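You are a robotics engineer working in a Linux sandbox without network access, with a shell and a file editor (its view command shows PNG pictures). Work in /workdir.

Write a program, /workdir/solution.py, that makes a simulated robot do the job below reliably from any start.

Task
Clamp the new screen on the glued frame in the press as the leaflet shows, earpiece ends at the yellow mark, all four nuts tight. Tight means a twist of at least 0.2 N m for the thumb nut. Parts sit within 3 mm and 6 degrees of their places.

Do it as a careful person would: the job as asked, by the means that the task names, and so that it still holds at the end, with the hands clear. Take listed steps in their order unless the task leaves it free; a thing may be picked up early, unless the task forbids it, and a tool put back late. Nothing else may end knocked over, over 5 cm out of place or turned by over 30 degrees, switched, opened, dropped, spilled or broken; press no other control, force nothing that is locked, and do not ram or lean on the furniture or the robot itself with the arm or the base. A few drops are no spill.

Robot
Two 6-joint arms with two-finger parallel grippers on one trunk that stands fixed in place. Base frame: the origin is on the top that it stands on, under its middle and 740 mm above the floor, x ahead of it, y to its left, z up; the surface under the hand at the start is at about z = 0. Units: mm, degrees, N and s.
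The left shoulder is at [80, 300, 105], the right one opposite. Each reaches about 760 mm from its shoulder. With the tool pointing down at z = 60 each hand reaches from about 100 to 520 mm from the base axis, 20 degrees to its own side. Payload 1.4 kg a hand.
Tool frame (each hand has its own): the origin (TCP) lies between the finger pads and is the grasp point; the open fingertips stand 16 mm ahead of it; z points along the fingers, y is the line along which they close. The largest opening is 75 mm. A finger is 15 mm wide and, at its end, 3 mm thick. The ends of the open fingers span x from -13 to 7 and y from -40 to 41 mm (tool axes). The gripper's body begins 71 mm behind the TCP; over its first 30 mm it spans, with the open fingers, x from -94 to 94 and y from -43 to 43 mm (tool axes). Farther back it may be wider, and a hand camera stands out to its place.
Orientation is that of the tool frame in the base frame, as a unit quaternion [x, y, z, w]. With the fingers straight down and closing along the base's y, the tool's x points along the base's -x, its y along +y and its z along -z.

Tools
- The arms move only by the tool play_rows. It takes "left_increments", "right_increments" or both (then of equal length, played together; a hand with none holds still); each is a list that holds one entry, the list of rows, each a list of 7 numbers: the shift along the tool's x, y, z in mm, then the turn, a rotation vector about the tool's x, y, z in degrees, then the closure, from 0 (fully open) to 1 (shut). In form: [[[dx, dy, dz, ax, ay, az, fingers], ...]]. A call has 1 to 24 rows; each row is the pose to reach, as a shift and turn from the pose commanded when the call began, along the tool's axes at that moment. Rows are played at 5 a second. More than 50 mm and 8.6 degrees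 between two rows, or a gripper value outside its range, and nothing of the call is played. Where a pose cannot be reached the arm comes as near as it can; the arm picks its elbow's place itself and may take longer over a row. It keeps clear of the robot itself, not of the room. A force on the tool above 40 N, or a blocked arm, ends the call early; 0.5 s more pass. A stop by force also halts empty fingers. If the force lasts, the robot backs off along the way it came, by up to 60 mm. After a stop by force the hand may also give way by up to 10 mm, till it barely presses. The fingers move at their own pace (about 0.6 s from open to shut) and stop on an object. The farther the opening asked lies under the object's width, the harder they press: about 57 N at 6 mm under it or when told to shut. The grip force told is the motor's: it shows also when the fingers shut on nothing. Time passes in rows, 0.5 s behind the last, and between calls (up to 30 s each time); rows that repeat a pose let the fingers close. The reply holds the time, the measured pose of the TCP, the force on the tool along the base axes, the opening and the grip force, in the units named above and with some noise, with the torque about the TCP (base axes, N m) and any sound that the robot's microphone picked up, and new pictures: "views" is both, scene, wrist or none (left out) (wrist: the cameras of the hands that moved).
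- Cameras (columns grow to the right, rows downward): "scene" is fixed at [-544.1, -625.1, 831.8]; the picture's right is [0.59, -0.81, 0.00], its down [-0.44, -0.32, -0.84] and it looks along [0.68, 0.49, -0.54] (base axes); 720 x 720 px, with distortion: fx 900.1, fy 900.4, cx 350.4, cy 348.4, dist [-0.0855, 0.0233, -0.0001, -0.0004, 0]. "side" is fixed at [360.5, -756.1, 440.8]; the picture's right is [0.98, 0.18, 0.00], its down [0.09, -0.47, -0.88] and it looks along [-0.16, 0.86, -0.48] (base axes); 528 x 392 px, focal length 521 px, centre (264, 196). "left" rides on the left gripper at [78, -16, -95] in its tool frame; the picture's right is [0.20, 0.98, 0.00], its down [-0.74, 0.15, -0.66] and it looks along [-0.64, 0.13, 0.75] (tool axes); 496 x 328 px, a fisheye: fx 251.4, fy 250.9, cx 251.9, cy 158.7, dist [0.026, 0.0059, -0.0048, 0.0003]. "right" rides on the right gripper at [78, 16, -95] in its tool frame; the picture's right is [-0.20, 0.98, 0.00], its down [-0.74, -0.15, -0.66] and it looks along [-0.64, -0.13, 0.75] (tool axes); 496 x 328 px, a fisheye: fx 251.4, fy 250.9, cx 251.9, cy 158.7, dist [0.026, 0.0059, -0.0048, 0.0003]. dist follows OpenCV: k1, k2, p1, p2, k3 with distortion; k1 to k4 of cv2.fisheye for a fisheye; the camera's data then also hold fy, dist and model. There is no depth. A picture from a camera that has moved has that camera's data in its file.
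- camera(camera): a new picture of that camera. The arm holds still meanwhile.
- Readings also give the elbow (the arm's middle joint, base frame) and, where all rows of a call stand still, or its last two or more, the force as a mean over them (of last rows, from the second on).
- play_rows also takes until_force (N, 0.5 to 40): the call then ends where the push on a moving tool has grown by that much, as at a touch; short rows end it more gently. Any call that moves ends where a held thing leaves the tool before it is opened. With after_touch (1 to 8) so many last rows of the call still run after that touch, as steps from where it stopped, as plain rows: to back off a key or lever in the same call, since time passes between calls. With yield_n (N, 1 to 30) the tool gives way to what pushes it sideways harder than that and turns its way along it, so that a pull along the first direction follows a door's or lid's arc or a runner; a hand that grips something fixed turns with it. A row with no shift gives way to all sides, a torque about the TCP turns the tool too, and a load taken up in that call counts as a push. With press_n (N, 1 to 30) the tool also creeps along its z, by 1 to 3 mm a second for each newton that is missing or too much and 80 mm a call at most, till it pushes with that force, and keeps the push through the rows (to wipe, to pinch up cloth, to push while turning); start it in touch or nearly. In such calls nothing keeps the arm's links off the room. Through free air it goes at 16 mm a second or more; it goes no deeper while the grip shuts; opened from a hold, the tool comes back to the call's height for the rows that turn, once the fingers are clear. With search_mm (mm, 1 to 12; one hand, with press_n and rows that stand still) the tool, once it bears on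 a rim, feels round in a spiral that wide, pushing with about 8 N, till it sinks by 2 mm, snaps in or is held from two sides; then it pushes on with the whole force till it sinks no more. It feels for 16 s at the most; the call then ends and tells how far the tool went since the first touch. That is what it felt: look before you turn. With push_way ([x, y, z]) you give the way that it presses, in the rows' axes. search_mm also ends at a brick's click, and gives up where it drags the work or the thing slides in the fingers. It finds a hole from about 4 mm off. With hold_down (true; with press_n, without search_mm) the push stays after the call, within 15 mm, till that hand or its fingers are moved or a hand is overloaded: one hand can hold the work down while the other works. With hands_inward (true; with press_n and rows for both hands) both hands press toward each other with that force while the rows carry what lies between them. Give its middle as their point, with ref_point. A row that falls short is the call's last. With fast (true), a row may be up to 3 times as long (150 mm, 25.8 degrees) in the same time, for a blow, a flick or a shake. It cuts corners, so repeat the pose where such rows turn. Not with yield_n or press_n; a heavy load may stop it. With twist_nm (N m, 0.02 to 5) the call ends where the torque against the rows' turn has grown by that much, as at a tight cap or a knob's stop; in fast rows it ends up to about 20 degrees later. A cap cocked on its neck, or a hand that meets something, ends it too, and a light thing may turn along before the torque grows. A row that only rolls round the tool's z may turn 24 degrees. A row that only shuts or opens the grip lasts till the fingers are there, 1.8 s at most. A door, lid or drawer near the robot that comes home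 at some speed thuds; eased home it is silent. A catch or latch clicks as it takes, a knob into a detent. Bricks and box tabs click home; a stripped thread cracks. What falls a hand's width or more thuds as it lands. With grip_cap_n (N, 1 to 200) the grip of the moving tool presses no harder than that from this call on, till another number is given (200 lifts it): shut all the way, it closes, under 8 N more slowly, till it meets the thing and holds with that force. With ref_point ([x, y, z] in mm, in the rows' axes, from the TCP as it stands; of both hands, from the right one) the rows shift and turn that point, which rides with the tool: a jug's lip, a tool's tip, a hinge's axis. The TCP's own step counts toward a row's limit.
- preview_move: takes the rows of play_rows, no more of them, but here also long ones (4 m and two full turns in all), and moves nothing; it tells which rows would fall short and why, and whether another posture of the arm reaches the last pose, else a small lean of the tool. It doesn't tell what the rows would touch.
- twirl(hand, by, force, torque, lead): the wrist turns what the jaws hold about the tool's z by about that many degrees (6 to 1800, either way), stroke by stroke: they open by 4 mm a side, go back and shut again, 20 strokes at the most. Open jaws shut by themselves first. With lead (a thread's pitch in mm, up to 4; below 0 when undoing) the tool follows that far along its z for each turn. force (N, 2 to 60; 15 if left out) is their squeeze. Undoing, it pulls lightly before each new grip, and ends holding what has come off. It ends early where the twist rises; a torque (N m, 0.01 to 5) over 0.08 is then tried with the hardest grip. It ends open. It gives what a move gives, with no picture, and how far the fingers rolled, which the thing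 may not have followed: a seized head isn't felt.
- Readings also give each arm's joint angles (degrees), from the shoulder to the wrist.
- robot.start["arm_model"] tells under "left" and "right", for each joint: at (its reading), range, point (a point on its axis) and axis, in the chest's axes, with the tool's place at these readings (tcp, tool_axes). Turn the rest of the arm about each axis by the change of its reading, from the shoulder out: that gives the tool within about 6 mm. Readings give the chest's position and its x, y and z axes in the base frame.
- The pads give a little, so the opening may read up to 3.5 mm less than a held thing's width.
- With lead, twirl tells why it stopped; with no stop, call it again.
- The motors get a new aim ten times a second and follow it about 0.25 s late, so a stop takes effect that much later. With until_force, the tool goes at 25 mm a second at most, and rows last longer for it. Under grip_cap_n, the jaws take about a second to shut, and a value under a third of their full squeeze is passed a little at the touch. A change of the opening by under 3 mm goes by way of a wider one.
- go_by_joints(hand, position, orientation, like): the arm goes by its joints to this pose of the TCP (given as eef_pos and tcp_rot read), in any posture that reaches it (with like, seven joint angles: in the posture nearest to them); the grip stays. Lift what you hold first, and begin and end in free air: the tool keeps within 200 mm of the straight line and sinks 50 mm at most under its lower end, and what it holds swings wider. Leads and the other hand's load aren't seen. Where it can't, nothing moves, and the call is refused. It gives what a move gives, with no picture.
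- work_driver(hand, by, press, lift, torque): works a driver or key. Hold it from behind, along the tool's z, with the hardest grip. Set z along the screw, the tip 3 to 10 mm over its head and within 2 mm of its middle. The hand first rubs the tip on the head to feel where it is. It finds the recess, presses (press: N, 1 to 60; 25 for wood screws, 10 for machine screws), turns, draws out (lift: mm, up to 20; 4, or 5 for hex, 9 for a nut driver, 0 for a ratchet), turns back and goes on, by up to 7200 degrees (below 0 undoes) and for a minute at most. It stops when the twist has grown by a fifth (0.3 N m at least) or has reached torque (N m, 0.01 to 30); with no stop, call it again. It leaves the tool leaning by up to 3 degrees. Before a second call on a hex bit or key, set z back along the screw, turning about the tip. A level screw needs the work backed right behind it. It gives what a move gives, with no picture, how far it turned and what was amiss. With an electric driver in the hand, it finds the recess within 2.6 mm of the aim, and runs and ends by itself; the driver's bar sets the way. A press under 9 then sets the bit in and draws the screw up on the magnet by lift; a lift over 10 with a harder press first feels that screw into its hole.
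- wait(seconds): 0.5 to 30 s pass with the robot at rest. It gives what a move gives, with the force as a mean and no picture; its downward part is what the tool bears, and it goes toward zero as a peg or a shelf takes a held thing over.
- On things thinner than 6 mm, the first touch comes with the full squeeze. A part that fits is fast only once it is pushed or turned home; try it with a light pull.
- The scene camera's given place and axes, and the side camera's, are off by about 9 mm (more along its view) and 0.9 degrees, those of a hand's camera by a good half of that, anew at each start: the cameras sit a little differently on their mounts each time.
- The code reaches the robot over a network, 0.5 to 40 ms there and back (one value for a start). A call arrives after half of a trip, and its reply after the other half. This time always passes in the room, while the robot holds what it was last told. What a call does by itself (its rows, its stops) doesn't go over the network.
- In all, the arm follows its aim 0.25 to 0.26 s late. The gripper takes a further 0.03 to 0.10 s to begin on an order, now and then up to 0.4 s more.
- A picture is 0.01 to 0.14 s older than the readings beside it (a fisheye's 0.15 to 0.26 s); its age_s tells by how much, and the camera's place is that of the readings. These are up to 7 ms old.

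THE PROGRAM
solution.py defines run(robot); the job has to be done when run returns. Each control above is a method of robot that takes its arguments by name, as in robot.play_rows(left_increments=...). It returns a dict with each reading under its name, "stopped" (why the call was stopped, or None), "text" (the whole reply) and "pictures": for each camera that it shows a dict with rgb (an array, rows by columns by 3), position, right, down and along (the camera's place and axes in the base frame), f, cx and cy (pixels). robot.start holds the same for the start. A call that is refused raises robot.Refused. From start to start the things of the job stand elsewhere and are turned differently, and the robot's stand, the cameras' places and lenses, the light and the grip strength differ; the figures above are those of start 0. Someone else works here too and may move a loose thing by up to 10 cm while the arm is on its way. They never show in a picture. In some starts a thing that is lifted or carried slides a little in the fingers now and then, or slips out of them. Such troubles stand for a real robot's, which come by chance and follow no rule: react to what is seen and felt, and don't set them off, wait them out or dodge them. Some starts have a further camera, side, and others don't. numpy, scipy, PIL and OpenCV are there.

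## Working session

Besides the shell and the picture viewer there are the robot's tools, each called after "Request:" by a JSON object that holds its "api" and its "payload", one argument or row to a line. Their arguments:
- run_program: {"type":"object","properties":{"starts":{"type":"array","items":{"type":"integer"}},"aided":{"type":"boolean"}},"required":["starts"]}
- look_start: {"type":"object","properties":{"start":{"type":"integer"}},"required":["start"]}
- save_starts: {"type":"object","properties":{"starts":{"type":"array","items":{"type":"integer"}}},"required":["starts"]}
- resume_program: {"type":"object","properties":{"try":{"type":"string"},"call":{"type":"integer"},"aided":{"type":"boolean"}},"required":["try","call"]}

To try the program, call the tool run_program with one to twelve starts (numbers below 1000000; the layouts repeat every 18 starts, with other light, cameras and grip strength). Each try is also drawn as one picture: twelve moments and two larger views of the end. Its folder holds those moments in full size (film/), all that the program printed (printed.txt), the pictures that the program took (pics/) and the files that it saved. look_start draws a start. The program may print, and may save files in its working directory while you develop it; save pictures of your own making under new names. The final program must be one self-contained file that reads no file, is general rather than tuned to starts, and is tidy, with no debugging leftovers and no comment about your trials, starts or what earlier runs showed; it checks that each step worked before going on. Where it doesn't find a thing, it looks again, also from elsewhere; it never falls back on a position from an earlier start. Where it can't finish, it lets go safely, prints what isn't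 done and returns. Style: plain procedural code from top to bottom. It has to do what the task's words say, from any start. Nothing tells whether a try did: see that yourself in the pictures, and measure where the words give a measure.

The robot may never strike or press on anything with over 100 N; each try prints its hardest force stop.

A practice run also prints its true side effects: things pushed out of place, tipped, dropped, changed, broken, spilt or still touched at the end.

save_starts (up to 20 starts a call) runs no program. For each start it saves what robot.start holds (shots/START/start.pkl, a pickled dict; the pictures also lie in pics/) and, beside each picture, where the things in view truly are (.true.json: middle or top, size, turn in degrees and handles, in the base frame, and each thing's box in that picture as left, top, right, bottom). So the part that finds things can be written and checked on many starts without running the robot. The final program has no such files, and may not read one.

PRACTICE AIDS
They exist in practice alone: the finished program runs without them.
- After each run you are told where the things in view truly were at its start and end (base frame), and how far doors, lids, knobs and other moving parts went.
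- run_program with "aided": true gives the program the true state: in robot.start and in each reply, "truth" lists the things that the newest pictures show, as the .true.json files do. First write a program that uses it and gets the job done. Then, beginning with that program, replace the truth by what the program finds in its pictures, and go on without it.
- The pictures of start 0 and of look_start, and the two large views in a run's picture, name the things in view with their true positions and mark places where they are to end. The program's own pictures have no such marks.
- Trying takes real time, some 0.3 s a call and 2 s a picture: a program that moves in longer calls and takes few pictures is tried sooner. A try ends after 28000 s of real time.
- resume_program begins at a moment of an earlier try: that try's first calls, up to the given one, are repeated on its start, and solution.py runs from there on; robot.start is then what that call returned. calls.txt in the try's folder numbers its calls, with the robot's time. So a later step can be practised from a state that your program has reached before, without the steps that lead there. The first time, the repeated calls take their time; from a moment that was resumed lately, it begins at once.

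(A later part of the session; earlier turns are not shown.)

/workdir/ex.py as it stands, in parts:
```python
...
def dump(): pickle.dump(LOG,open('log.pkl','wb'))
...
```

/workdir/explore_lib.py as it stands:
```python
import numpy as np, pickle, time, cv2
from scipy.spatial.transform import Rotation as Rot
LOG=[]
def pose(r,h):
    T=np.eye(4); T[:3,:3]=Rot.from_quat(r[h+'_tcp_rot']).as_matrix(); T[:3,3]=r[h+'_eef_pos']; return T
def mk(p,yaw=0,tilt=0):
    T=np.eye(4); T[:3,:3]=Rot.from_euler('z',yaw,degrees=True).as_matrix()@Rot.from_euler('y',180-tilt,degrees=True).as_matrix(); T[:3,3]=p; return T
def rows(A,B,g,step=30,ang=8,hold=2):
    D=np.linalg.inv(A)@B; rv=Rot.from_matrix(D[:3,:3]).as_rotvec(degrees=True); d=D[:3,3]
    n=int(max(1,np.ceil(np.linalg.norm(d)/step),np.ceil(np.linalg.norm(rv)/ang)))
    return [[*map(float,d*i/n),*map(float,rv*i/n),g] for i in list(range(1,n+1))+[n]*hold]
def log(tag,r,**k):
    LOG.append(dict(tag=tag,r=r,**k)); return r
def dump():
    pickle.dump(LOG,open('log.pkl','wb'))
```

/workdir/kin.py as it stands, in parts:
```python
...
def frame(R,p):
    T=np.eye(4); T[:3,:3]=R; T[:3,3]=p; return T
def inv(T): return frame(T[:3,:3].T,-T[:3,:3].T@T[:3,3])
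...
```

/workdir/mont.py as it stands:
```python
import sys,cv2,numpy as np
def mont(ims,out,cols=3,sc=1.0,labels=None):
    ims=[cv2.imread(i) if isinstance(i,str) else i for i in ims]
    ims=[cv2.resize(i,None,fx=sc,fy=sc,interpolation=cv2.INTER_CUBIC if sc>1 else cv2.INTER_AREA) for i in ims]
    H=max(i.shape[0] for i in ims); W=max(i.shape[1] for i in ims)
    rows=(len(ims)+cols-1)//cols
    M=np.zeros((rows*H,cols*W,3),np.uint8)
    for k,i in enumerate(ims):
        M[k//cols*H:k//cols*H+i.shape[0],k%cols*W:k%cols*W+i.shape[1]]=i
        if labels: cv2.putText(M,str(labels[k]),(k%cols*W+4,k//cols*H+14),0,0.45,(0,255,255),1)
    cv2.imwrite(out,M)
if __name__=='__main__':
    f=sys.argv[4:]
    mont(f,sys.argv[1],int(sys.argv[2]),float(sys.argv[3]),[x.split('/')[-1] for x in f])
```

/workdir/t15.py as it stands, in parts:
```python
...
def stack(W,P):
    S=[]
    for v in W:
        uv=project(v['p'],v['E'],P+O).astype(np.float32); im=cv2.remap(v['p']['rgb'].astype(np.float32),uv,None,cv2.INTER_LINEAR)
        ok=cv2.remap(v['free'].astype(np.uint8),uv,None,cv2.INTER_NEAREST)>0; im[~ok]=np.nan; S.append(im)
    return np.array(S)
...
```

View /workdir/v/a.png

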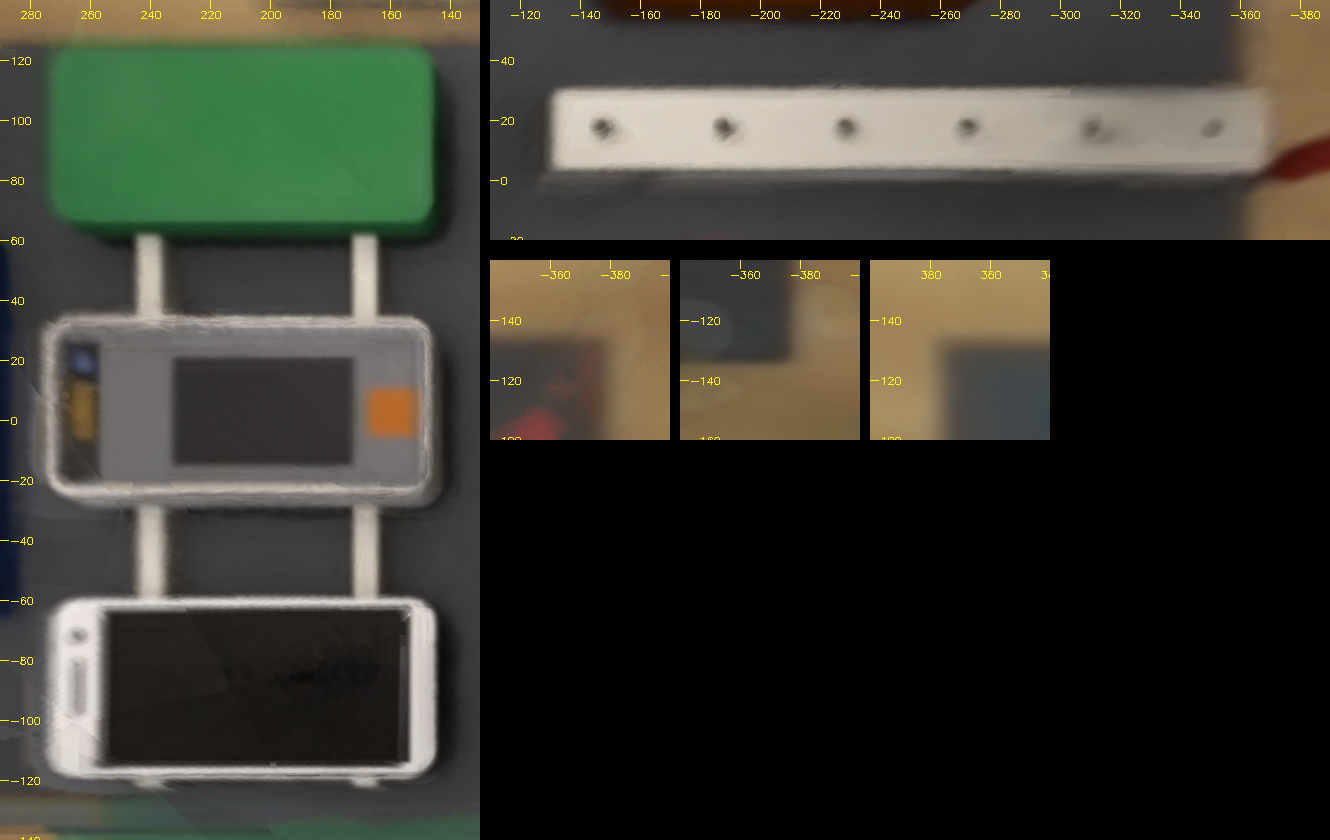

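```bash
cd /workdir && mkdir -p src old && mv t*.py explore_lib.py old/ && cp kin.py vis.py ex.py old/
cat > src/a_geometry.py <<'E'
"""Clamp a new screen on a glued frame in the screen press.

All work is done in the frame of the press: origin on the table under the middle of its base plate, y toward the
yellow mark, z up. Units are mm, radians (degrees where said), N and N m. Poses are 4 x 4 matrices.
"""
from types import SimpleNamespace as Record

import cv2
import numpy as np
from scipy.spatial.transform import Rotation
import pickle, time  #D
LOG = []  #D
def log(tag, **k): LOG.append(dict(tag=tag, **k))  #D
def note(*a):  #D
    with open('notes.txt', 'a') as f: print(*[np.round(x, 2) if isinstance(x, (np.ndarray, float)) else x for x in a], file=f)  #D
np.set_printoptions(precision=2, suppress=True, linewidth=200)  #D


class Setback(Exception):
    """A step did not go as it should; the message says how."""


# ---------------------------------------------------------------- poses

UP = np.array([0.0, 0.0, 1.0])


def shift(*offset):
    """Translation by three numbers or by (an array of) vectors."""
    offset = np.asarray(offset if len(offset) == 3 else offset[0], float)
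    pose = np.tile(np.eye(4), offset.shape[:-1] + (1, 1))
    pose[..., :3, 3] = offset
    return pose


def turn(axis, angle):
    """Rotation about the axis 'x', 'y' or 'z' by (an array of) angles."""
    i, j = {'x': (1, 2), 'y': (2, 0), 'z': (0, 1)}[axis]
    pose = np.tile(np.eye(4), np.shape(angle) + (1, 1))
    pose[..., i, i] = pose[..., j, j] = np.cos(angle)
    pose[..., j, i] = np.sin(angle)
    pose[..., i, j] = -np.sin(angle)
    return pose


def twist(step):
    """Pose of a shift and a rotation vector, given as six numbers."""
    step = np.asarray(step, float)
    pose = shift(step[..., :3])
    pose[..., :3, :3] = Rotation.from_rotvec(step[..., 3:].copy()).as_matrix()
    return pose


def step_between(start, end):
    """The six numbers that lead from one pose to another, along the axes of the first."""
    change = inverse(start) @ end
    return np.concatenate([change[..., :3, 3], Rotation.from_matrix(change[..., :3, :3]).as_rotvec()], -1)


def inverse(pose):
    return np.linalg.inv(pose)


def apply(pose, points):
    return np.asarray(points, float) @ np.swapaxes(pose[..., :3, :3], -1, -2) + pose[..., None, :3, 3]


def unit(vectors):
    return vectors / np.maximum(np.linalg.norm(vectors, axis=-1, keepdims=True), 1e-9)


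def pointing(yaw, tilt):
    """Tool axes with the fingers down, then tipped by tilt toward the heading yaw (both in degrees)."""
    return turn('z', np.radians(yaw)) @ turn('y', np.pi - np.radians(tilt))


# ---------------------------------------------------------------- the arms

UPPER_ARM, FOREARM, WRIST, FOREARM_BEND = 264.0, 252.25, 74.0, np.radians(13.76)
TCP_FROM_WRIST = np.array([44.0, 0.0, 166.3])
JOINT_LOW = np.radians([-140, -88, 2, -88, -88, -118])
JOINT_HIGH = np.radians([140, 118, 175, 88, 88, 118])
FRICTION_LAG = np.radians([0.25, 0.7, 0.65, 0.45, 0.42, 0.42])   # how far each joint trails its command


def forward(arm, joints):
    """Pose of the TCP in the robot's base frame, as the motors have it."""
    swing, shoulder, elbow, bend, side, roll = np.moveaxis(joints, -1, 0)
    pitches = np.stack([shoulder, shoulder + elbow - FOREARM_BEND, shoulder + elbow + bend], -1)
    lengths = [UPPER_ARM, FOREARM, WRIST]
    wrist = np.stack([20 + np.sin(pitches) @ lengths, 0 * swing, 105 + np.cos(pitches) @ lengths], -1)
    return (shift(60, 300 * arm.side, 0) @ turn('z', swing) @ shift(wrist) @ turn('y', pitches[..., 2])
            @ turn('x', side) @ turn('z', roll) @ shift(TCP_FROM_WRIST))


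def backward(arm, pose):
    """Joint angles for a pose of the TCP in the robot's base frame."""
    wrist = pose[..., :3, 3] - pose[..., :3, :3] @ TCP_FROM_WRIST - [60, 300 * arm.side, 105]
    swing = np.arctan2(wrist[..., 1], wrist[..., 0])
    axes = turn('z', -swing) @ pose
    pitch = np.arctan2(axes[..., 0, 2], axes[..., 2, 2]) % (2 * np.pi)
    out = np.hypot(wrist[..., 0], wrist[..., 1]) - 20 - WRIST * np.sin(pitch)
    up = wrist[..., 2] - WRIST * np.cos(pitch)
    fold = np.arccos(np.clip((out ** 2 + up ** 2 - UPPER_ARM ** 2 - FOREARM ** 2) / (2 * UPPER_ARM * FOREARM), -1, 1))
    shoulder = np.arctan2(out, up) - np.arctan2(FOREARM * np.sin(fold), UPPER_ARM + FOREARM * np.cos(fold))
    elbow = fold + FOREARM_BEND
    return np.stack([swing, shoulder, elbow, pitch - shoulder - elbow, -np.arcsin(np.clip(axes[..., 1, 2], -1, 1)),
                     np.arctan2(axes[..., 1, 0], axes[..., 1, 1])], -1)


def joint_room(joints):
    """Degrees left to the nearest joint limit, or to a stretched elbow; negative where out of reach."""
    room = np.minimum(joints - JOINT_LOW, JOINT_HIGH - joints).min(-1)
    return np.degrees(np.minimum(room, joints[..., 2] - FOREARM_BEND - 0.3))


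# The true tool differs from the reading by joint offsets (6), sag under weight (4), the place of the arm's foot (6)
# and the seat of the gripper (6). These are the sizes to expect.
ERROR_SPREAD = np.concatenate([np.radians([3, 3, 3, 3, 3, 3, 1, 1, 1, 1]), [60, 60, 2], np.radians([0.4, 0.4, 8]),
                               [1.5, 1.5, 1.5], np.radians([0.5, 0.5, 0.5])])


def joint_error(joints, error):
    shoulder, elbow, bend, side = np.moveaxis(joints[..., 1:5], -1, 0)
    upper, fore, hand = np.sin(shoulder), np.sin(shoulder + elbow - FOREARM_BEND), np.sin(shoulder + elbow + bend)
    load = np.stack([0 * side, upper + 0.6 * fore + 0.3 * hand, fore + 0.5 * hand, hand, np.sin(side), 0 * side], -1)
    return error[:6] + load * np.concatenate([[0], error[6:10], [0]])


def modelled_pose(arm, joints, error):
    return twist(error[10:16]) @ arm.base @ forward(arm, joints + joint_error(joints, error)) @ twist(error[16:])


def local_error(arm, joints):
    """What the model missed at the arm's last sight of the press, fading with the distance from that posture."""
    nearness = np.exp(-np.sum((joints - arm.sighted) ** 2, -1) / (2 * np.radians(15) ** 2))
    return twist(nearness[..., None] * arm.missed)


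def true_pose(arm, joints):
    """Pose of the TCP in the frame of the press for these joint readings."""
    return modelled_pose(arm, joints, arm.error) @ local_error(arm, joints)


def joints_for(arm, pose):
    """Joint readings at which the TCP truly has this pose."""
    pose = inverse(twist(arm.error[10:16]) @ arm.base) @ pose
    joints = backward(arm, pose)
    joints = joints - joint_error(joints, arm.error)
    joints = backward(arm, pose @ inverse(twist(arm.error[16:]) @ local_error(arm, joints)))
    return joints - joint_error(joints - arm.error[:6], arm.error)


def learn_arm_error(arm):
    """Fit the error model to all sights of the press that this arm has had."""
    joints, poses = (np.array(column) for column in zip(*arm.sights))
    noise = np.array([1, 1, 1, 0.004, 0.004, 0.004])
    scaled = arm.error / ERROR_SPREAD
    for _ in range(3):
        trials = scaled + np.vstack([0 * scaled, 1e-4 * np.eye(len(scaled))])
        misses = np.array([step_between(modelled_pose(arm, joints, t * ERROR_SPREAD), poses) / noise for t in trials])
        weight = np.repeat(1 / (1 + (misses[0] ** 2).sum(1) / max(12, np.median((misses[0] ** 2).sum(1)))), 6)
        slope = (misses[1:] - misses[0]).reshape(len(scaled), -1) / 1e-4
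        scaled = scaled - np.linalg.solve(slope * weight @ slope.T + np.eye(len(scaled)),
                                          slope * weight @ misses[0].ravel() + scaled)
    arm.error = scaled * ERROR_SPREAD
E
cat > src/b_vision.py <<'E'


# ---------------------------------------------------------------- hand cameras

# Edge of a finger as its hand's camera sees it (tool axes, y from the finger's inner face), and the difference
# between the finger nearer to the camera and the farther one.
FINGER_EDGE = np.array([[-51.48, 2.33, -35.28], [-9.16, -0.09, 12.26], [4.97, 0.23, 16.0], [5.13, 2.94, 15.88],
                        [5.37, 7.66, -11.76], [5.26, 24.41, -51.64], [4.15, 25.3, -58.02]])
FINGER_EDGE_SKEW = np.array([[0, -0.17, 0], [1.28, 0, 1.47], [0, 0, 0], [0, 0, 0], [0.21, -0.24, 0],
                             [0.06, -1.22, 2.26], [-0.64, -0.48, 0]])


def pixels(view, points):
    """Where points in the camera's frame lie in its fisheye picture."""
    spread = np.maximum(np.hypot(points[..., 0], points[..., 1]), 1e-9)
    angle = np.arctan2(spread, points[..., 2])
    bent = angle * np.polyval(view.bending, np.minimum(angle ** 2, 2.5))
    return points[..., :2] * (bent / spread)[..., None] * view.focal + view.centre


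def rays(view, spots):
    """Directions, in the frame of the press, in which these pixels look."""
    flat = (np.asarray(spots, float) - view.centre) / view.focal
    bent = np.linalg.norm(flat, axis=-1, keepdims=True)
    angle = bent
    for _ in range(6):
        angle = bent / np.polyval(view.bending, angle ** 2)
    return np.concatenate([unit(flat) * np.sin(angle), np.cos(angle)], -1) @ view.camera[:3, :3].T


def on_level(view, spots, height):
    """Points at this height that show at these pixels."""
    eye, way = view.camera[:3, 3], rays(view, spots)
    return eye + way * (height - eye[2]) / np.minimum(way[..., 2:], -1e-3)


def in_mask(mask, spots):
    column, row = np.round(spots).astype(int).T
    return mask[np.clip(row, 0, mask.shape[0] - 1), np.clip(column, 0, mask.shape[1] - 1)]


def sample_line(corners, step, closed=True):
    """Evenly spaced points along a polygon, and its direction at each."""
    corners = np.vstack([corners, corners[:1]]) if closed else np.asarray(corners)
    sides = np.diff(corners, axis=0)
    ends = np.concatenate([[0], np.cumsum(np.linalg.norm(sides, axis=1))])
    count = max(8, int(ends[-1] / step))
    at = (np.arange(count) + 0.5) * ends[-1] / count
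    side = np.searchsorted(ends, at) - 1
    return corners[side] + unit(sides[side]) * (at - ends[side])[:, None], unit(sides[side])


def finger_edge(arm, side, opening):
    return (FINGER_EDGE + side * arm.side * FINGER_EDGE_SKEW + [0, opening / 2, 0]) * [1, side, 1]


def blank_out(view, mask, polygon, grow):
    """Clear a polygon, given in the camera's frame, from a mask."""
    canvas = mask.view(np.uint8)
    corners = [np.round(pixels(view, sample_line(polygon, 3)[0])).astype(np.int32)]
    cv2.fillPoly(canvas, corners, 0)
    cv2.polylines(canvas, corners, True, 0, 2 * grow + 1)


def make_view(arm, picture):
    """A picture with the camera's pose and masks of where it shows anything (whole) and the room (free)."""
    view = Record(arm=arm, rgb=picture['rgb'].astype(np.float32) * arm.balance, joints=arm.joints, opening=arm.opening,
                  focal=np.array([picture['f'], picture['fy']]), centre=np.array([picture['cx'], picture['cy']]),
                  bending=np.append(np.flip(picture['dist']), 1), camera=true_pose(arm, arm.joints) @ arm.mount)
    row, column = np.indices(view.rgb.shape[:2])
    view.whole = np.hypot(column - view.centre[0], row - view.centre[1]) < 1.07 * view.focal[0]
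    view.whole[:3] = view.whole[-3:] = view.whole[:, :3] = view.whole[:, -3:] = False
    view.free = view.whole.copy()
    hidden = [np.array([[5, -65, -62], [5, 65, -62], [5, 65, -110], [5, -65, -110]])]
    for side in (-1, 1):
        edge = finger_edge(arm, side, arm.opening)
        hidden.append(np.vstack([edge, edge[-1] - 16 * UP, edge[0] - 45 * UP]))
    for polygon in hidden:
        blank_out(view, view.free, apply(inverse(arm.mount), polygon), 3)
    return view


# ---------------------------------------------------------------- fitting shapes to edges

def ring(radius, height, centre=(0, 0), count=36):
    angle = np.arange(count) * 2 * np.pi / count
    return np.stack([centre[0] + radius * np.cos(angle), centre[1] + radius * np.sin(angle), height + 0 * angle], 1)


def lathe(*profile, centre=(0, 0)):
    """Points of a convex body of revolution, from pairs of radius and height."""
    return np.vstack([ring(radius, height, centre) for radius, height in profile])


def oblong(half_x, half_y, height, centre=(0, 0), rounding=0.0):
    """Corners of a level rectangle, counterclockwise."""
    angle = (np.arange(4)[:, None] + np.linspace(0, 1, 7 if rounding else 1)).ravel() * np.pi / 2
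    corner = np.repeat([[1, 1], [-1, 1], [-1, -1], [1, -1]], len(angle) // 4, 0) * [half_x - rounding, half_y - rounding]
    flat = centre + corner + rounding * np.stack([np.cos(angle), np.sin(angle)], 1)
    return np.column_stack([flat, np.full(len(flat), height)])


def slab(half_x, half_y, bottom, top, centre=(0, 0), rounding=0.0):
    return np.vstack([oblong(half_x, half_y, height, centre, rounding) for height in (bottom, top)])


def outline(points, eye):
    """Those points of a convex body that form its outline, counterclockwise as seen from the eye."""
    sight = points - eye
    ahead = -UP if np.all(unit(sight)[:, 2] < -0.05) else unit(unit(sight).mean(0))
    across = unit(np.cross(ahead, np.eye(3)[np.argmin(np.abs(ahead))]))
    flat = sight @ np.stack([across, np.cross(across, ahead)], 1) / np.maximum(sight @ ahead, 1e-3)[:, None]
    return points[cv2.convexHull((1000 * flat).astype(np.float32), returnPoints=False)[:, 0]]


def find_edges(view, spots, normals, reach, cue):
    """Along each normal, the offset and strength of the best edge where the cue is high within and low without."""
    offsets = np.arange(-reach - 3, reach + 3.1, 0.5)
    tangents = normals[:, ::-1] * [1, -1]
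    profile = sum(cv2.remap(view.rgb, ((spots + aside * tangents)[:, None] + offsets[:, None] * normals[:, None])
                            .astype(np.float32), None, cv2.INTER_LINEAR, borderMode=cv2.BORDER_REPLICATE)
                  for aside in (-0.8, 0, 0.8)) / 3
    likeness = cue(profile)
    change = np.linalg.norm(profile[:, 7:-3] - profile[:, 3:-7], axis=2)
    drop = np.clip(likeness[:, :-10] - likeness[:, 10:], 0, 1)[:, 1:-1]
    before, middle, after = change[:, :-2], change[:, 1:-1], change[:, 2:]
    strength = np.where((middle >= before) & (middle >= after), middle * drop, 0)
    offsets = offsets[6:-6]
    best = np.arange(len(spots)), np.argmax(np.sqrt(strength) * (1 - 0.4 * np.abs(offsets) / reach), 1)
    fraction = (before[best] - after[best]) / np.minimum(before[best] - 2 * middle[best] + after[best], -1e-6)
    return offsets[best[1]] + 0.25 * np.clip(fraction, -1, 1), strength[best]


def fit_pose(guess, spread, views, to_camera, edges, reaches, start=None):
    """Move a pose until a model's edges lie on those in the pictures.

    spread says how far off the guess may be along and about its own axes. to_camera(view, poses) gives the transforms
    from the model to the camera; edges(view, transform) lists the model's edges as (points, directions, cue, mask).
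    The result holds the pose, the number of edge points in sight and the number that match.
    """
    pose = guess if start is None else start
    nudge = np.array([1e-3] * 3 + [1e-5] * 3)
    nudges = twist(np.vstack([0 * nudge, np.diag(nudge)]))
    firmness = np.diag(1 / np.append(spread, 0.25) ** 2)   # the seventh unknown: how far all edges seem to lie outward
    for reach in reaches:
        slopes, gaps, sighted = [np.zeros((0, 7))], [np.zeros(0)], 0
        for view in views:
            transforms = to_camera(view, pose @ nudges)
            for points, directions, cue, mask in edges(view, transforms[0]):
                spots = pixels(view, apply(transforms, points))
                normals = unit(pixels(view, apply(transforms[0], points + 0.2 * directions)) - spots[0])[:, ::-1] * [-1, 1]
                shown = in_mask(mask, spots[0])
                if not shown.any():
                    continue
                spots, normals = spots[:, shown], normals[shown]
                gap, strength = find_edges(view, spots[0], normals, reach, cue)
                found = (strength > 4) & in_mask(mask, spots[0] + gap[:, None] * normals)
                slope = ((spots[1:] - spots[0]) * normals).sum(2).T / nudge
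                slopes.append(np.column_stack([slope, np.ones(len(slope))])[found])
                gaps.append(gap[found])
                sighted += len(gap)
        slope, gap = np.vstack(slopes), np.concatenate(gaps)
        drift, step = np.append(step_between(guess, pose), 0), np.zeros(7)
        for _ in range(6):
            weight = 2 / (1 + ((slope @ step - gap) / max(reach / 5, 0.5)) ** 2) / max(1, reach / 3) ** 2
            step = np.linalg.solve(slope.T * weight @ slope + firmness, slope.T * weight @ gap - firmness @ drift)
        pose = pose @ twist(step[:6])
    matched = int(np.sum(np.abs(slope @ step - gap) < 0.9))
    return Record(pose=pose, sighted=sighted, matched=matched, share=matched / max(sighted, 12), bias=step[6])


# ---------------------------------------------------------------- colours

def ramp(value, low, high):
    return np.clip((value - low) / (high - low), 0, 1)


def bright(rgb):
    return rgb.mean(-1) / 30


def dark(rgb):
    return -bright(rgb)


def yellow(rgb):
    red, green, blue = np.moveaxis(rgb, -1, 0)
    return ramp((np.minimum(red, 1.2 * green) - blue) / (red + 25), 0.35, 0.6) * ramp(green / (red + 1), 0.55, 0.7)


# ---------------------------------------------------------------- the station

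MAT_TOP, RAIL_TOP, PRESS_TOP, STUD_TOP = 8.0, 15.0, 24.0, 77.0
MAT, PRESS, MARK = slab(133, 377, 0, MAT_TOP), oblong(68, 100, PRESS_TOP), oblong(30, 7, PRESS_TOP, (0, 89))
RACK = slab(12, 116, MAT_TOP, 20, (15, -244))
HOLES = [(35.5, 52), (35.5, -52), (0, 68.5), (0, -68.5), (-35.5, 52), (-35.5, -52)]
STUDS = [(52, 38), (-52, -38), (52, -38), (-52, 38)]


def station_edges(view, transform):
    eye = inverse(transform)[:3, 3]
    edges = [(*sample_line(PRESS, 6), bright, view.free), (*sample_line(MARK, 3), yellow, view.free),
             (*sample_line(outline(MAT, eye), 18), dark, view.free), (*sample_line(outline(RACK, eye), 14), bright, view.free)]
    holes = [sample_line(ring(3, PRESS_TOP, hole), 3) for hole in HOLES]
    return edges + [(np.vstack([h[0] for h in holes]), np.vstack([h[1] for h in holes]), dark, view.free)]


def fit_station(view, tool, spread, reaches):
    """The pose of the TCP at which the press, its mark and its mat lie as the picture shows them."""
    return fit_pose(tool, np.repeat([spread, spread / 300], 3), [view], lambda v, poses: inverse(poses @ v.arm.mount),
                    station_edges, reaches)


def blobs(likeness, least):
    """Pixel coordinates of each connected patch that has at least so many pixels."""
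    count, labels, stats, _ = cv2.connectedComponentsWithStats((likeness > 0.5).astype(np.uint8))
    return [np.argwhere(labels == k)[:, ::-1] for k in range(1, count) if stats[k, cv2.CC_STAT_AREA] >= least]


def spot_press(view):
    """Try each patch that could be the yellow mark; gives pairs of a fit and the robot's base as seen from the press."""
    found = []
    for patch in blobs(yellow(view.rgb) * view.free, 40):
        middle, sides, angle = cv2.minAreaRect(on_level(view, patch, PRESS_TOP)[:, :2].astype(np.float32))
        if 42 < max(sides) < 85 and 7 < min(sides) < 26:
            for heading in angle + 90 * (sides[1] > sides[0]) + np.array([0, 180]):
                base = inverse(shift(*middle, 0) @ turn('z', np.radians(heading)) @ shift(0, -89, 0))
                found.append((fit_station(view, base @ view.camera @ inverse(view.arm.mount), 30, (14, 12, 9, 6, 4, 3, 2)),
                              base @ view.arm.base))
    return found


def calibrate_mount(arm, views):
    """Find where the camera sits on its gripper from the fingers' edges against the wall."""
    def edges(view, transform):
        lines = [sample_line(finger_edge(arm, side, view.opening)[::side], 3, closed=False) for side in (-1, 1)]
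        return [(points[2:-2], -directions[2:-2], dark, view.whole) for points, directions in lines]

    return fit_pose(arm.mount, [5, 5, 5, 0.006, 0.006, 0.006], views, lambda view, poses: inverse(poses), edges,
                    (20, 14, 10, 6, 4, 3, 2, 2))


def new_arm(name, side):
    skew = turn('z', np.radians(-11.69 * side))
    mount = shift(-2, 0, 0) @ skew @ shift(79.5, 0, -95.3) @ turn('y', np.radians(-41)) @ turn('z', np.pi / 2)
    return Record(name=name, side=side, mount=mount, balance=np.ones(3, np.float32), base=np.eye(4),
                  error=0 * ERROR_SPREAD, sights=[], sighted=np.zeros(6), missed=np.zeros(6),
                  joints=None, command=None, opening=75.0, closure=0.0, force=np.zeros(3), torque=np.zeros(3))
E
cat > build.py <<'E'
import sys,glob,re
main=sys.argv[1] if len(sys.argv)>1 else None
lib=''.join(open(f).read() for f in sorted(glob.glob('src/[a-y]_*.py')))
open('lib.py','w').write(lib)
if main=='final':
    s=lib+open('src/z_main.py').read()
    s=''.join(l for l in s.splitlines(True) if not l.rstrip().endswith('#D'))
    open('solution.py','w').write(s)
elif main: open('solution.py','w').write(lib+open(main).read())
E
python3 build.py; cat > t20.py <<'E'
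from lib import *
from mont import mont
import kin
for s in(7,0,3,16):
    L=pickle.load(open(f'runs/004_start{s}/log.pkl','rb'))
    for h,sd in(('left',1),('right',-1)):
        arm=new_arm(h,sd); V=[]; t0=time.time()
        def mv(e):
            arm.joints=backward(arm,kin.pose(e['r'],h)); arm.opening=e['r'][h+'_gripper_width']; return make_view(arm,e['r']['pictures'][h])
        F=[mv(e) for e in L if e['tag']=='fing']; f=calibrate_mount(arm,[F[0],F[2]]); print(s,h,f.matched,f.sighted,round(f.bias,2),step_between(arm.mount,f.pose)*[1,1,1,57,57,57],round(time.time()-t0,2)); arm.mount=f.pose
        V=[mv(e) for e in L if e['tag']=='press' and h in e['r']['pictures']]; t0=time.time()
        R=[(sorted([f.matched for f,b in spot_press(v)])[::-1]) for v in V]; print(R,round(time.time()-t0,2))
E
python3 t20.py
```

```text
7 left 194 194 0.05 [ 0.92 -1.98 -5.96  0.26  0.1  -0.05] 0.03
[[165, 98, 73, 53], [208, 74, 64, 63], [216, 81, 69, 64], [235, 114], [241, 105, 63, 42], [253, 96], [248, 89, 84, 53], [236, 78], [221, 91, 73, 62], [225, 71], [198, 82], [197, 76]] 0.77
7 right 194 194 0.18 [ 3.47 -2.28  0.69  0.09  0.04  0.1 ] 0.03
[[186, 83], [214, 92, 73, 55], [], [251, 60], [211, 50], [201, 73], [203, 74], [214, 74], [188, 64], [210, 65], [174, 53], [215, 63]] 0.5
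0 left 193 194 0.12 [-0.21  4.44  3.83 -0.11  0.1  -0.34] 0.03
[[182, 68], [185, 78, 68, 54], [221, 96], [241, 102], [240, 102], [213, 88], [216, 59], [216, 67], [242, 81], [236, 72], [242, 72], [167, 69]] 0.56
0 right 194 194 0.02 [-0.09 -6.64  4.28 -0.3  -0.13 -0.14] 0.03
[[208, 99], [210, 84], [], [207, 60], [251, 102], [212, 72], [191, 63], [205, 76], [222, 76], [], [208, 53], []] 0.44
3 left 194 194 -0.09 [-1.67 -4.88  5.49  0.02  0.04  0.23] 0.03
[[174, 86], [165, 75], [169, 96], [203, 80], [241, 107], [255, 102], [233, 102], [257, 87], [215, 63], [259, 53], [250, 74], [186, 71]] 0.55
3 right 194 194 0.26 [ 3.16  1.42 -3.76  0.23  0.2  -0.09] 0.03
[[176, 94], [199, 101], [217, 107], [], [225, 85, 58, 52], [222, 94], [211, 79], [211, 57], [212, 81], [196, 54], [203, 77], [216, 62]] 0.55
16 left 180 194 0.02 [-5.14 -5.33 -5.42  0.17 -0.11  0.05] 0.03
[[159, 72], [224, 99], [244, 90], [229, 69], [216, 73, 72, 53], [231, 64], [234, 84], [226, 86, 64, 54], [210, 65], [244, 77], [227, 88], [250, 75]] 0.69
16 right 194 194 0.01 [-6.08  4.74  9.23  0.03  0.11  0.21] 0.03
[[208, 80, 45, 45], [201, 78, 71, 39], [], [68, 48], [213, 67], [222, 52], [201, 76], [202, 78], [200, 73], [201, 79], [208, 55], [210, 68]] 0.62
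```

```bash
cd /workdir && cat > t21.py <<'E'
from lib import *
from mont import mont
import glob,json
L=pickle.load(open('runs/004_start0/log.pkl','rb')); pic=L[0]['r']['pictures']['left']
SURVEY=[(50,220,210,0,0),(15,320,190,0,10),(5,215,220,0,0),(-15,260,200,-75,5),(-25,330,190,0,12),(-40,215,220,0,0),(-55,330,190,25,12),(-70,215,210,-10,0),(-45,250,200,-70,0)]
X,Y=np.meshgrid(np.arange(700,-50,-2.),np.arange(700,-700,-2.),indexing='ij'); P=np.dstack([X,Y,0*X]).reshape(-1,3); N=np.zeros(len(P))
for h,sd in(('left',1),('right',-1)):
    arm=new_arm(h,sd)
    for az,r,z,dy,t in SURVEY:
        T=shift(60+r*np.cos(np.radians(az)),sd*(300+r*np.sin(np.radians(az))),z)@pointing(sd*(az+dy),t); arm.joints=backward(arm,T)
        if sd>0: print(az,r,round(joint_room(arm.joints),1),T[:3,3])
        v=make_view(arm,pic); C=apply(inverse(v.camera),P); N+=in_mask(v.free,pixels(v,C))&(np.linalg.norm(C,axis=1)<430)
im=cv2.applyColorMap(np.clip(N.reshape(X.shape)*50,0,255).astype(np.uint8),cv2.COLORMAP_VIRIDIS)
for f in glob.glob('shots/*/pics/*.true.json'):
    for t in json.load(open(f))['things']:
        c=t['centre']; cv2.circle(im,(int((700-c[1])/2),int((700-c[0])/2)),2,(0,0,255),-1)
for sd in(1,-1): cv2.circle(im,(int((700-300*sd)/2),320),25,(255,255,255))
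cv2.imwrite('v/a.png',cv2.resize(im,None,fx=1.5,fy=1.5))
E
python3 t21.py
```

```text
50 220 -7.1 [201.41 468.53 210.  ]
15 320 5.1 [369.1  382.82 190.  ]
5 215 -9.5 [274.18 318.74 220.  ]
-15 260 -3.6 [311.14 232.71 200.  ]
-25 330 7.1 [359.08 160.54 190.  ]
-40 215 -9.5 [224.7 161.8 220. ]
-55 330 5.9 [249.28  29.68 190.  ]
-70 215 -7.0 [133.53  97.97 210.  ]
-45 250 -4.7 [236.78 123.22 200.  ]
```

View /workdir/v/a.png

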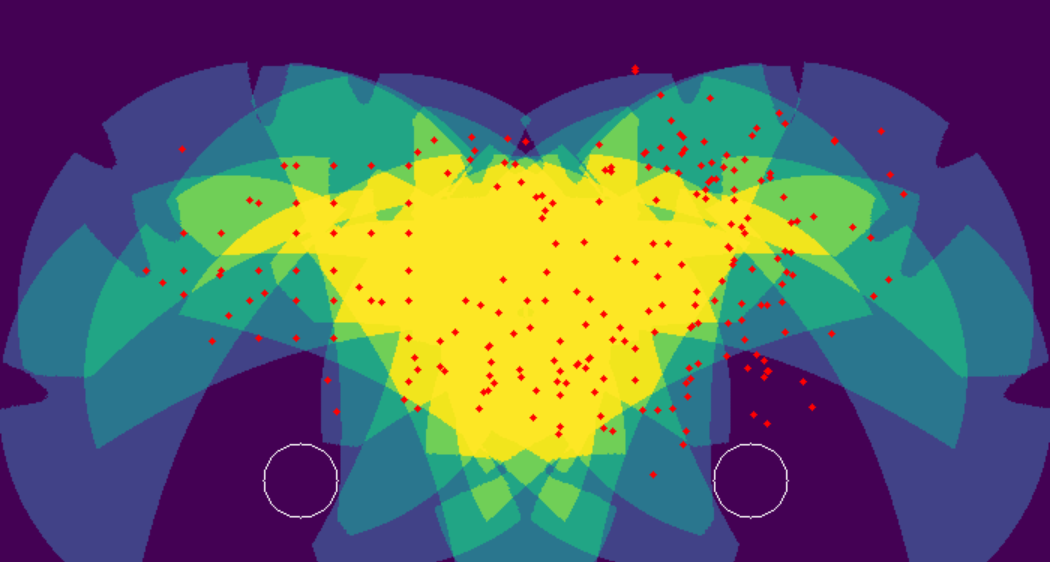

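```bash
cd /workdir && cat > t22.py <<'E'
import glob,json,numpy as np,pickle
A={}
for s in range(18):
    T={}
    for f in glob.glob(f'shots/{s}/pics/*.true.json'):
        for t in json.load(open(f))['things']: T[(t['name'],tuple(t['centre']))]=t
    A[s]=list(T.values()); pad=[t for t in A[s] if t['name']=='bed pad'][0]['centre']; O=(pad[0]-90,pad[1]-205)
    o=[]
    for t in A[s]:
        c=t['centre']; d=min(np.hypot(c[0]-60,c[1]-y) for y in(300,-300))
        if (d<175 or d>520 or np.hypot(c[0]-20,c[1])<170 or t['tilt']>3) : o.append(f"{t['name'].split()[-1]}{[int(x) for x in c]} d{d:.0f} t{t['tilt']}")
    print(s,O,len(A[s]),'; '.join(o))
pickle.dump(A,open('v/truth.pkl','wb'))
E
python3 t22.py
```

```text
0 (390.0, 100.0) 16 spacer[398, -288, 8] d338 t43
1 (390.0, 100.0) 16 peg[174, -46, 17] d278 t0; peg[210, -219, 17] d170 t0
2 (390.0, 100.0) 16 bar[178, 55, 5] d272 t0; spacer[610, -146, 5] d571 t0; spacer[245, -46, 7] d314 t90
3 (340.0, 100.0) 16 peg[129, -104, 17] d208 t0
4 (340.0, 150.0) 16 plate[435, -241, 13] d380 t6; peg[68, -170, 17] d130 t0; peg[167, 162, 17] d175 t0; peg[180, 49, 6] d278 t90; peg[132, -47, 17] d263 t0; spacer[196, -220, 5] d158 t0; spacer[193, -147, 7] d203 t90
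5 (390.0, 100.0) 16 plate[238, 49, 12] d308 t8; bar[245, 417, 12] d219 t6; spacer[219, -319, 5] d160 t0; spacer[225, -269, 5] d168 t0; spacer[153, -157, 5] d171 t0
6 (390.0, 100.0) 16 spacer[180, -15, 5] d309 t0; spacer[511, 0, 13] d542 t0; spacer[215, -231, 5] d170 t0
7 (390.0, 50.0) 16 bar[194, 263, 5] d139 t0; spacer[248, -293, 9] d188 t42; spacer[515, 24, 13] d532 t0
8 (390.0, 100.0) 16 peg[227, -309, 17] d167 t0; spacer[172, -216, 5] d140 t0; spacer[574, -180, 5] d528 t0
9 (390.0, 100.0) 16 peg[239, 47, 8] d310 t98; peg[605, -146, 17] d566 t0; peg[189, -214, 17] d155 t0; peg[210, -297, 17] d150 t0; bar[323, 484, 12] d321 t27
10 (390.0, -50.0) 16 plate[536, -347, 12] d478 t11
11 (390.0, 0.0) 16 peg[192, -371, 17] d150 t0
12 (390.0, 100.0) 16 spacer[205, -323, 5] d147 t0; spacer[126, -214, 5] d108 t0
13 (390.0, 100.0) 16 peg[122, -45, 17] d262 t0
14 (340.0, 50.0) 16 plate[495, -208, 12] d445 t6; peg[198, -318, 17] d139 t0; peg[147, -304, 17] d87 t0; peg[154, -177, 17] d155 t0; peg[108, -210, 17] d102 t0; bar[152, 252, 5] d104 t0; spacer[156, 62, 5] d257 t0
15 (340.0, 100.0) 16 plate[476, -189, 14] d431 t7; spacer[145, -100, 5] d217 t0; spacer[155, -196, 5] d141 t0
16 (390.0, -50.0) 16 peg[206, -325, 17] d148 t0
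17 (340.0, -50.0) 16 peg[143, -10, 17] d302 t0; peg[136, -323, 17] d79 t0; peg[158, -382, 17] d128 t0; nut[125, -116, 7] d195 t0
```

```bash
cd /workdir && python3 - <<'E'
import cv2
from mont import mont
import glob
f=sorted(glob.glob('shots/*/pics/000_side.png'),key=lambda x:int(x.split('/')[1]))
print(f)
mont(f[:6],'v/a.png',3,1.25,[x.split('/')[1] for x in f])
E
```

```text
['shots/0/pics/000_side.png', 'shots/1/pics/000_side.png', 'shots/2/pics/000_side.png', 'shots/3/pics/000_side.png', 'shots/4/pics/000_side.png', 'shots/5/pics/000_side.png', 'shots/6/pics/000_side.png', 'shots/7/pics/000_side.png', 'shots/8/pics/000_side.png', 'shots/9/pics/000_side.png', 'shots/10/pics/000_side.png', 'shots/11/pics/000_side.png', 'shots/12/pics/000_side.png', 'shots/13/pics/000_side.png', 'shots/14/pics/000_side.png', 'shots/15/pics/000_side.png', 'shots/16/pics/000_side.png', 'shots/17/pics/000_side.png']
```

View /workdir/v/a.png

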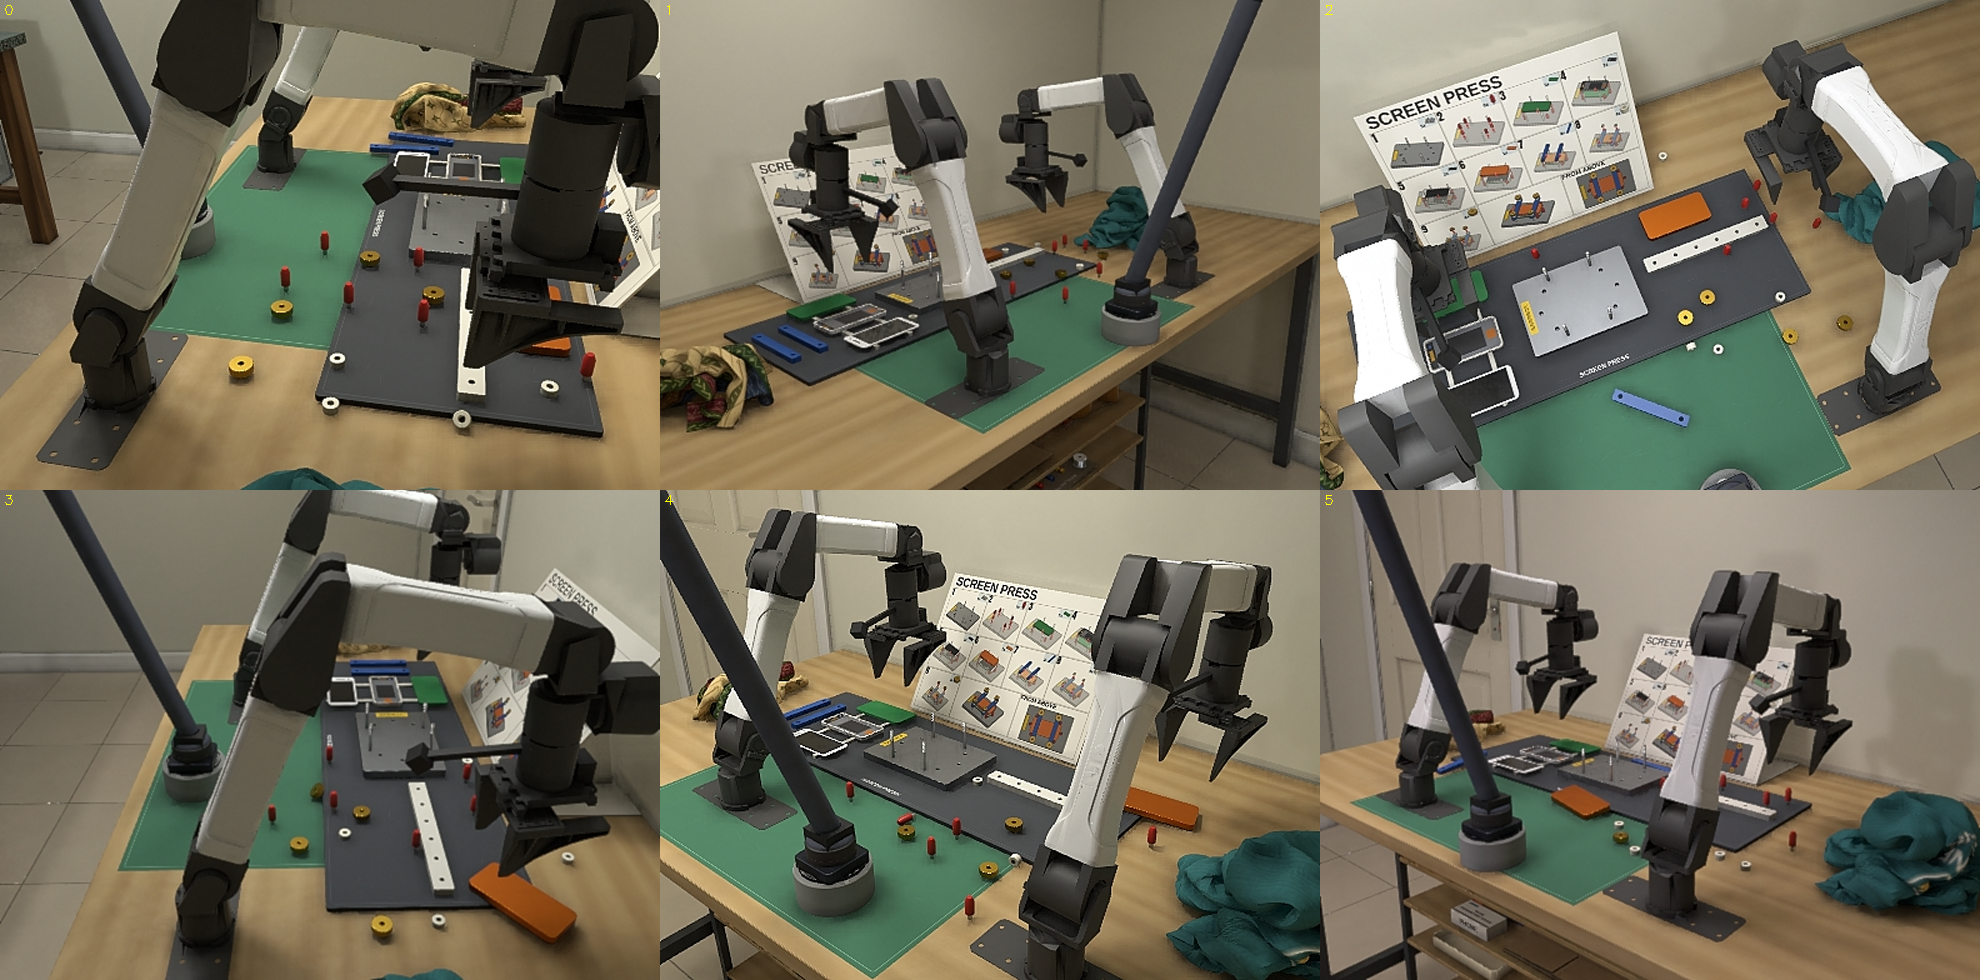

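```bash
cd /workdir && cat > t21.py <<'E'
from lib import *
import glob,json
L=pickle.load(open('runs/004_start0/log.pkl','rb')); pic=L[0]['r']['pictures']['left']; rng=np.random.default_rng(0)
X,Y=np.meshgrid(np.arange(700,-50,-10.),np.arange(695,-700,-10.),indexing='ij'); P=np.dstack([X,Y,0*X+8]).reshape(-1,3)
d=np.minimum(np.hypot(P[:,0]-60,P[:,1]-300),np.hypot(P[:,0]-60,P[:,1]+300)); want=((d<600)&(d>65)&(P[:,0]>50)&(abs(P[:,1])<560)&(P[:,0]<630)&(np.hypot(P[:,0]-20,P[:,1])>70))*np.where(abs(P[:,1])>500,0.4,1)*np.where((P[:,0]>550)&(abs(P[:,1])<100),0.1,1)
arm=new_arm('left',1); arm.joints=np.array([0,.4,1.3,1.3,0,0]); v=make_view(arm,pic)
def cover(q):
    T=forward(arm,q)@arm.mount; C=apply(inverse(T),P); r=np.linalg.norm(C,axis=1)
    e=T[:3,3]; u=(P-e)[:,:2]; t=np.clip(((np.array([60,300])-e[:2])*u).sum(1)/(u*u).sum(1),0,1); occ=np.linalg.norm(e[:2]+u*t[:,None]-[60,300],axis=1)<55
    c=(in_mask(v.free,pixels(v,C))&~occ&(e[2]/r>0.45))*ramp(-r,-470,-330); return c+c.reshape(X.shape)[:,::-1].ravel()
def ok(q):
    T=forward(arm,q); c=(T@arm.mount)[:3,3]
    return joint_room(q)>4 and 165<T[2,3]<260 and c[2]>200 and T[0,3]<420 and T[1,3]>20 and abs(q[4])<.7 and np.hypot(c[0]-60,c[1]-300)>130 and np.hypot(T[0,3]-60,T[1,3]-300)>150 and np.hypot(T[0,3],T[1,3])>200 and np.hypot(c[0],c[1])>170
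Q=[]
while len(Q)<2500:
    q=np.round(rng.uniform([-75,-30,40,60,-35,-100],[60,50,100,84,35,100])/5)*5; q[3]=min(q[3],83)
    if ok(np.radians(q)): Q.append(q)
Cv=np.array([cover(np.radians(q)) for q in Q],np.float32)
def val(N): return ((1-np.exp(-0.9*N))*want).sum(-1)
S=[]
for k in range(9): S.append(int(np.argmax(val(Cv+Cv[S].sum(0)))))
for it in range(2):
    for k in range(len(S)): S[k]=int(np.argmax(val(Cv+Cv[S[:k]+S[k+1:]].sum(0))))
S.sort(key=lambda k:-Q[k][0]); print([tuple(int(x) for x in Q[k]) for k in S]); print([forward(arm,np.radians(Q[k]))[:3,3].round() for k in S]); N=Cv[S].sum(0)
im=cv2.resize(cv2.applyColorMap(np.clip(N.reshape(X.shape)*60,0,255).astype(np.uint8),cv2.COLORMAP_VIRIDIS),None,fx=5,fy=5)
for A in pickle.load(open('v/truth.pkl','rb')).values():
    for t in A:
        c=t['centre']; cv2.circle(im,(int((700-c[1])/2),int((700-c[0])/2)),2,(0,0,255),-1)
cv2.imwrite('v/a.png',im)
E
python3 t21.py
```

```text
[(45, 0, 95, 80, 10, -50), (35, 5, 95, 75, 20, -65), (25, 10, 90, 75, 25, -60), (20, -5, 100, 70, 0, -55), (-5, 15, 85, 75, 30, -80), (-5, 0, 95, 75, 20, -90), (-10, 5, 90, 65, 0, 20), (-20, -5, 100, 75, 5, -95), (-70, 5, 95, 80, -20, 70)]
[array([289., 441., 174.]), array([356., 392., 167.]), array([389., 338., 172.]), array([339., 363., 168.]), array([398., 149., 180.]), array([357., 175., 195.]), array([393., 257., 166.]), array([314., 146., 175.]), array([246.,  70., 168.])]
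```

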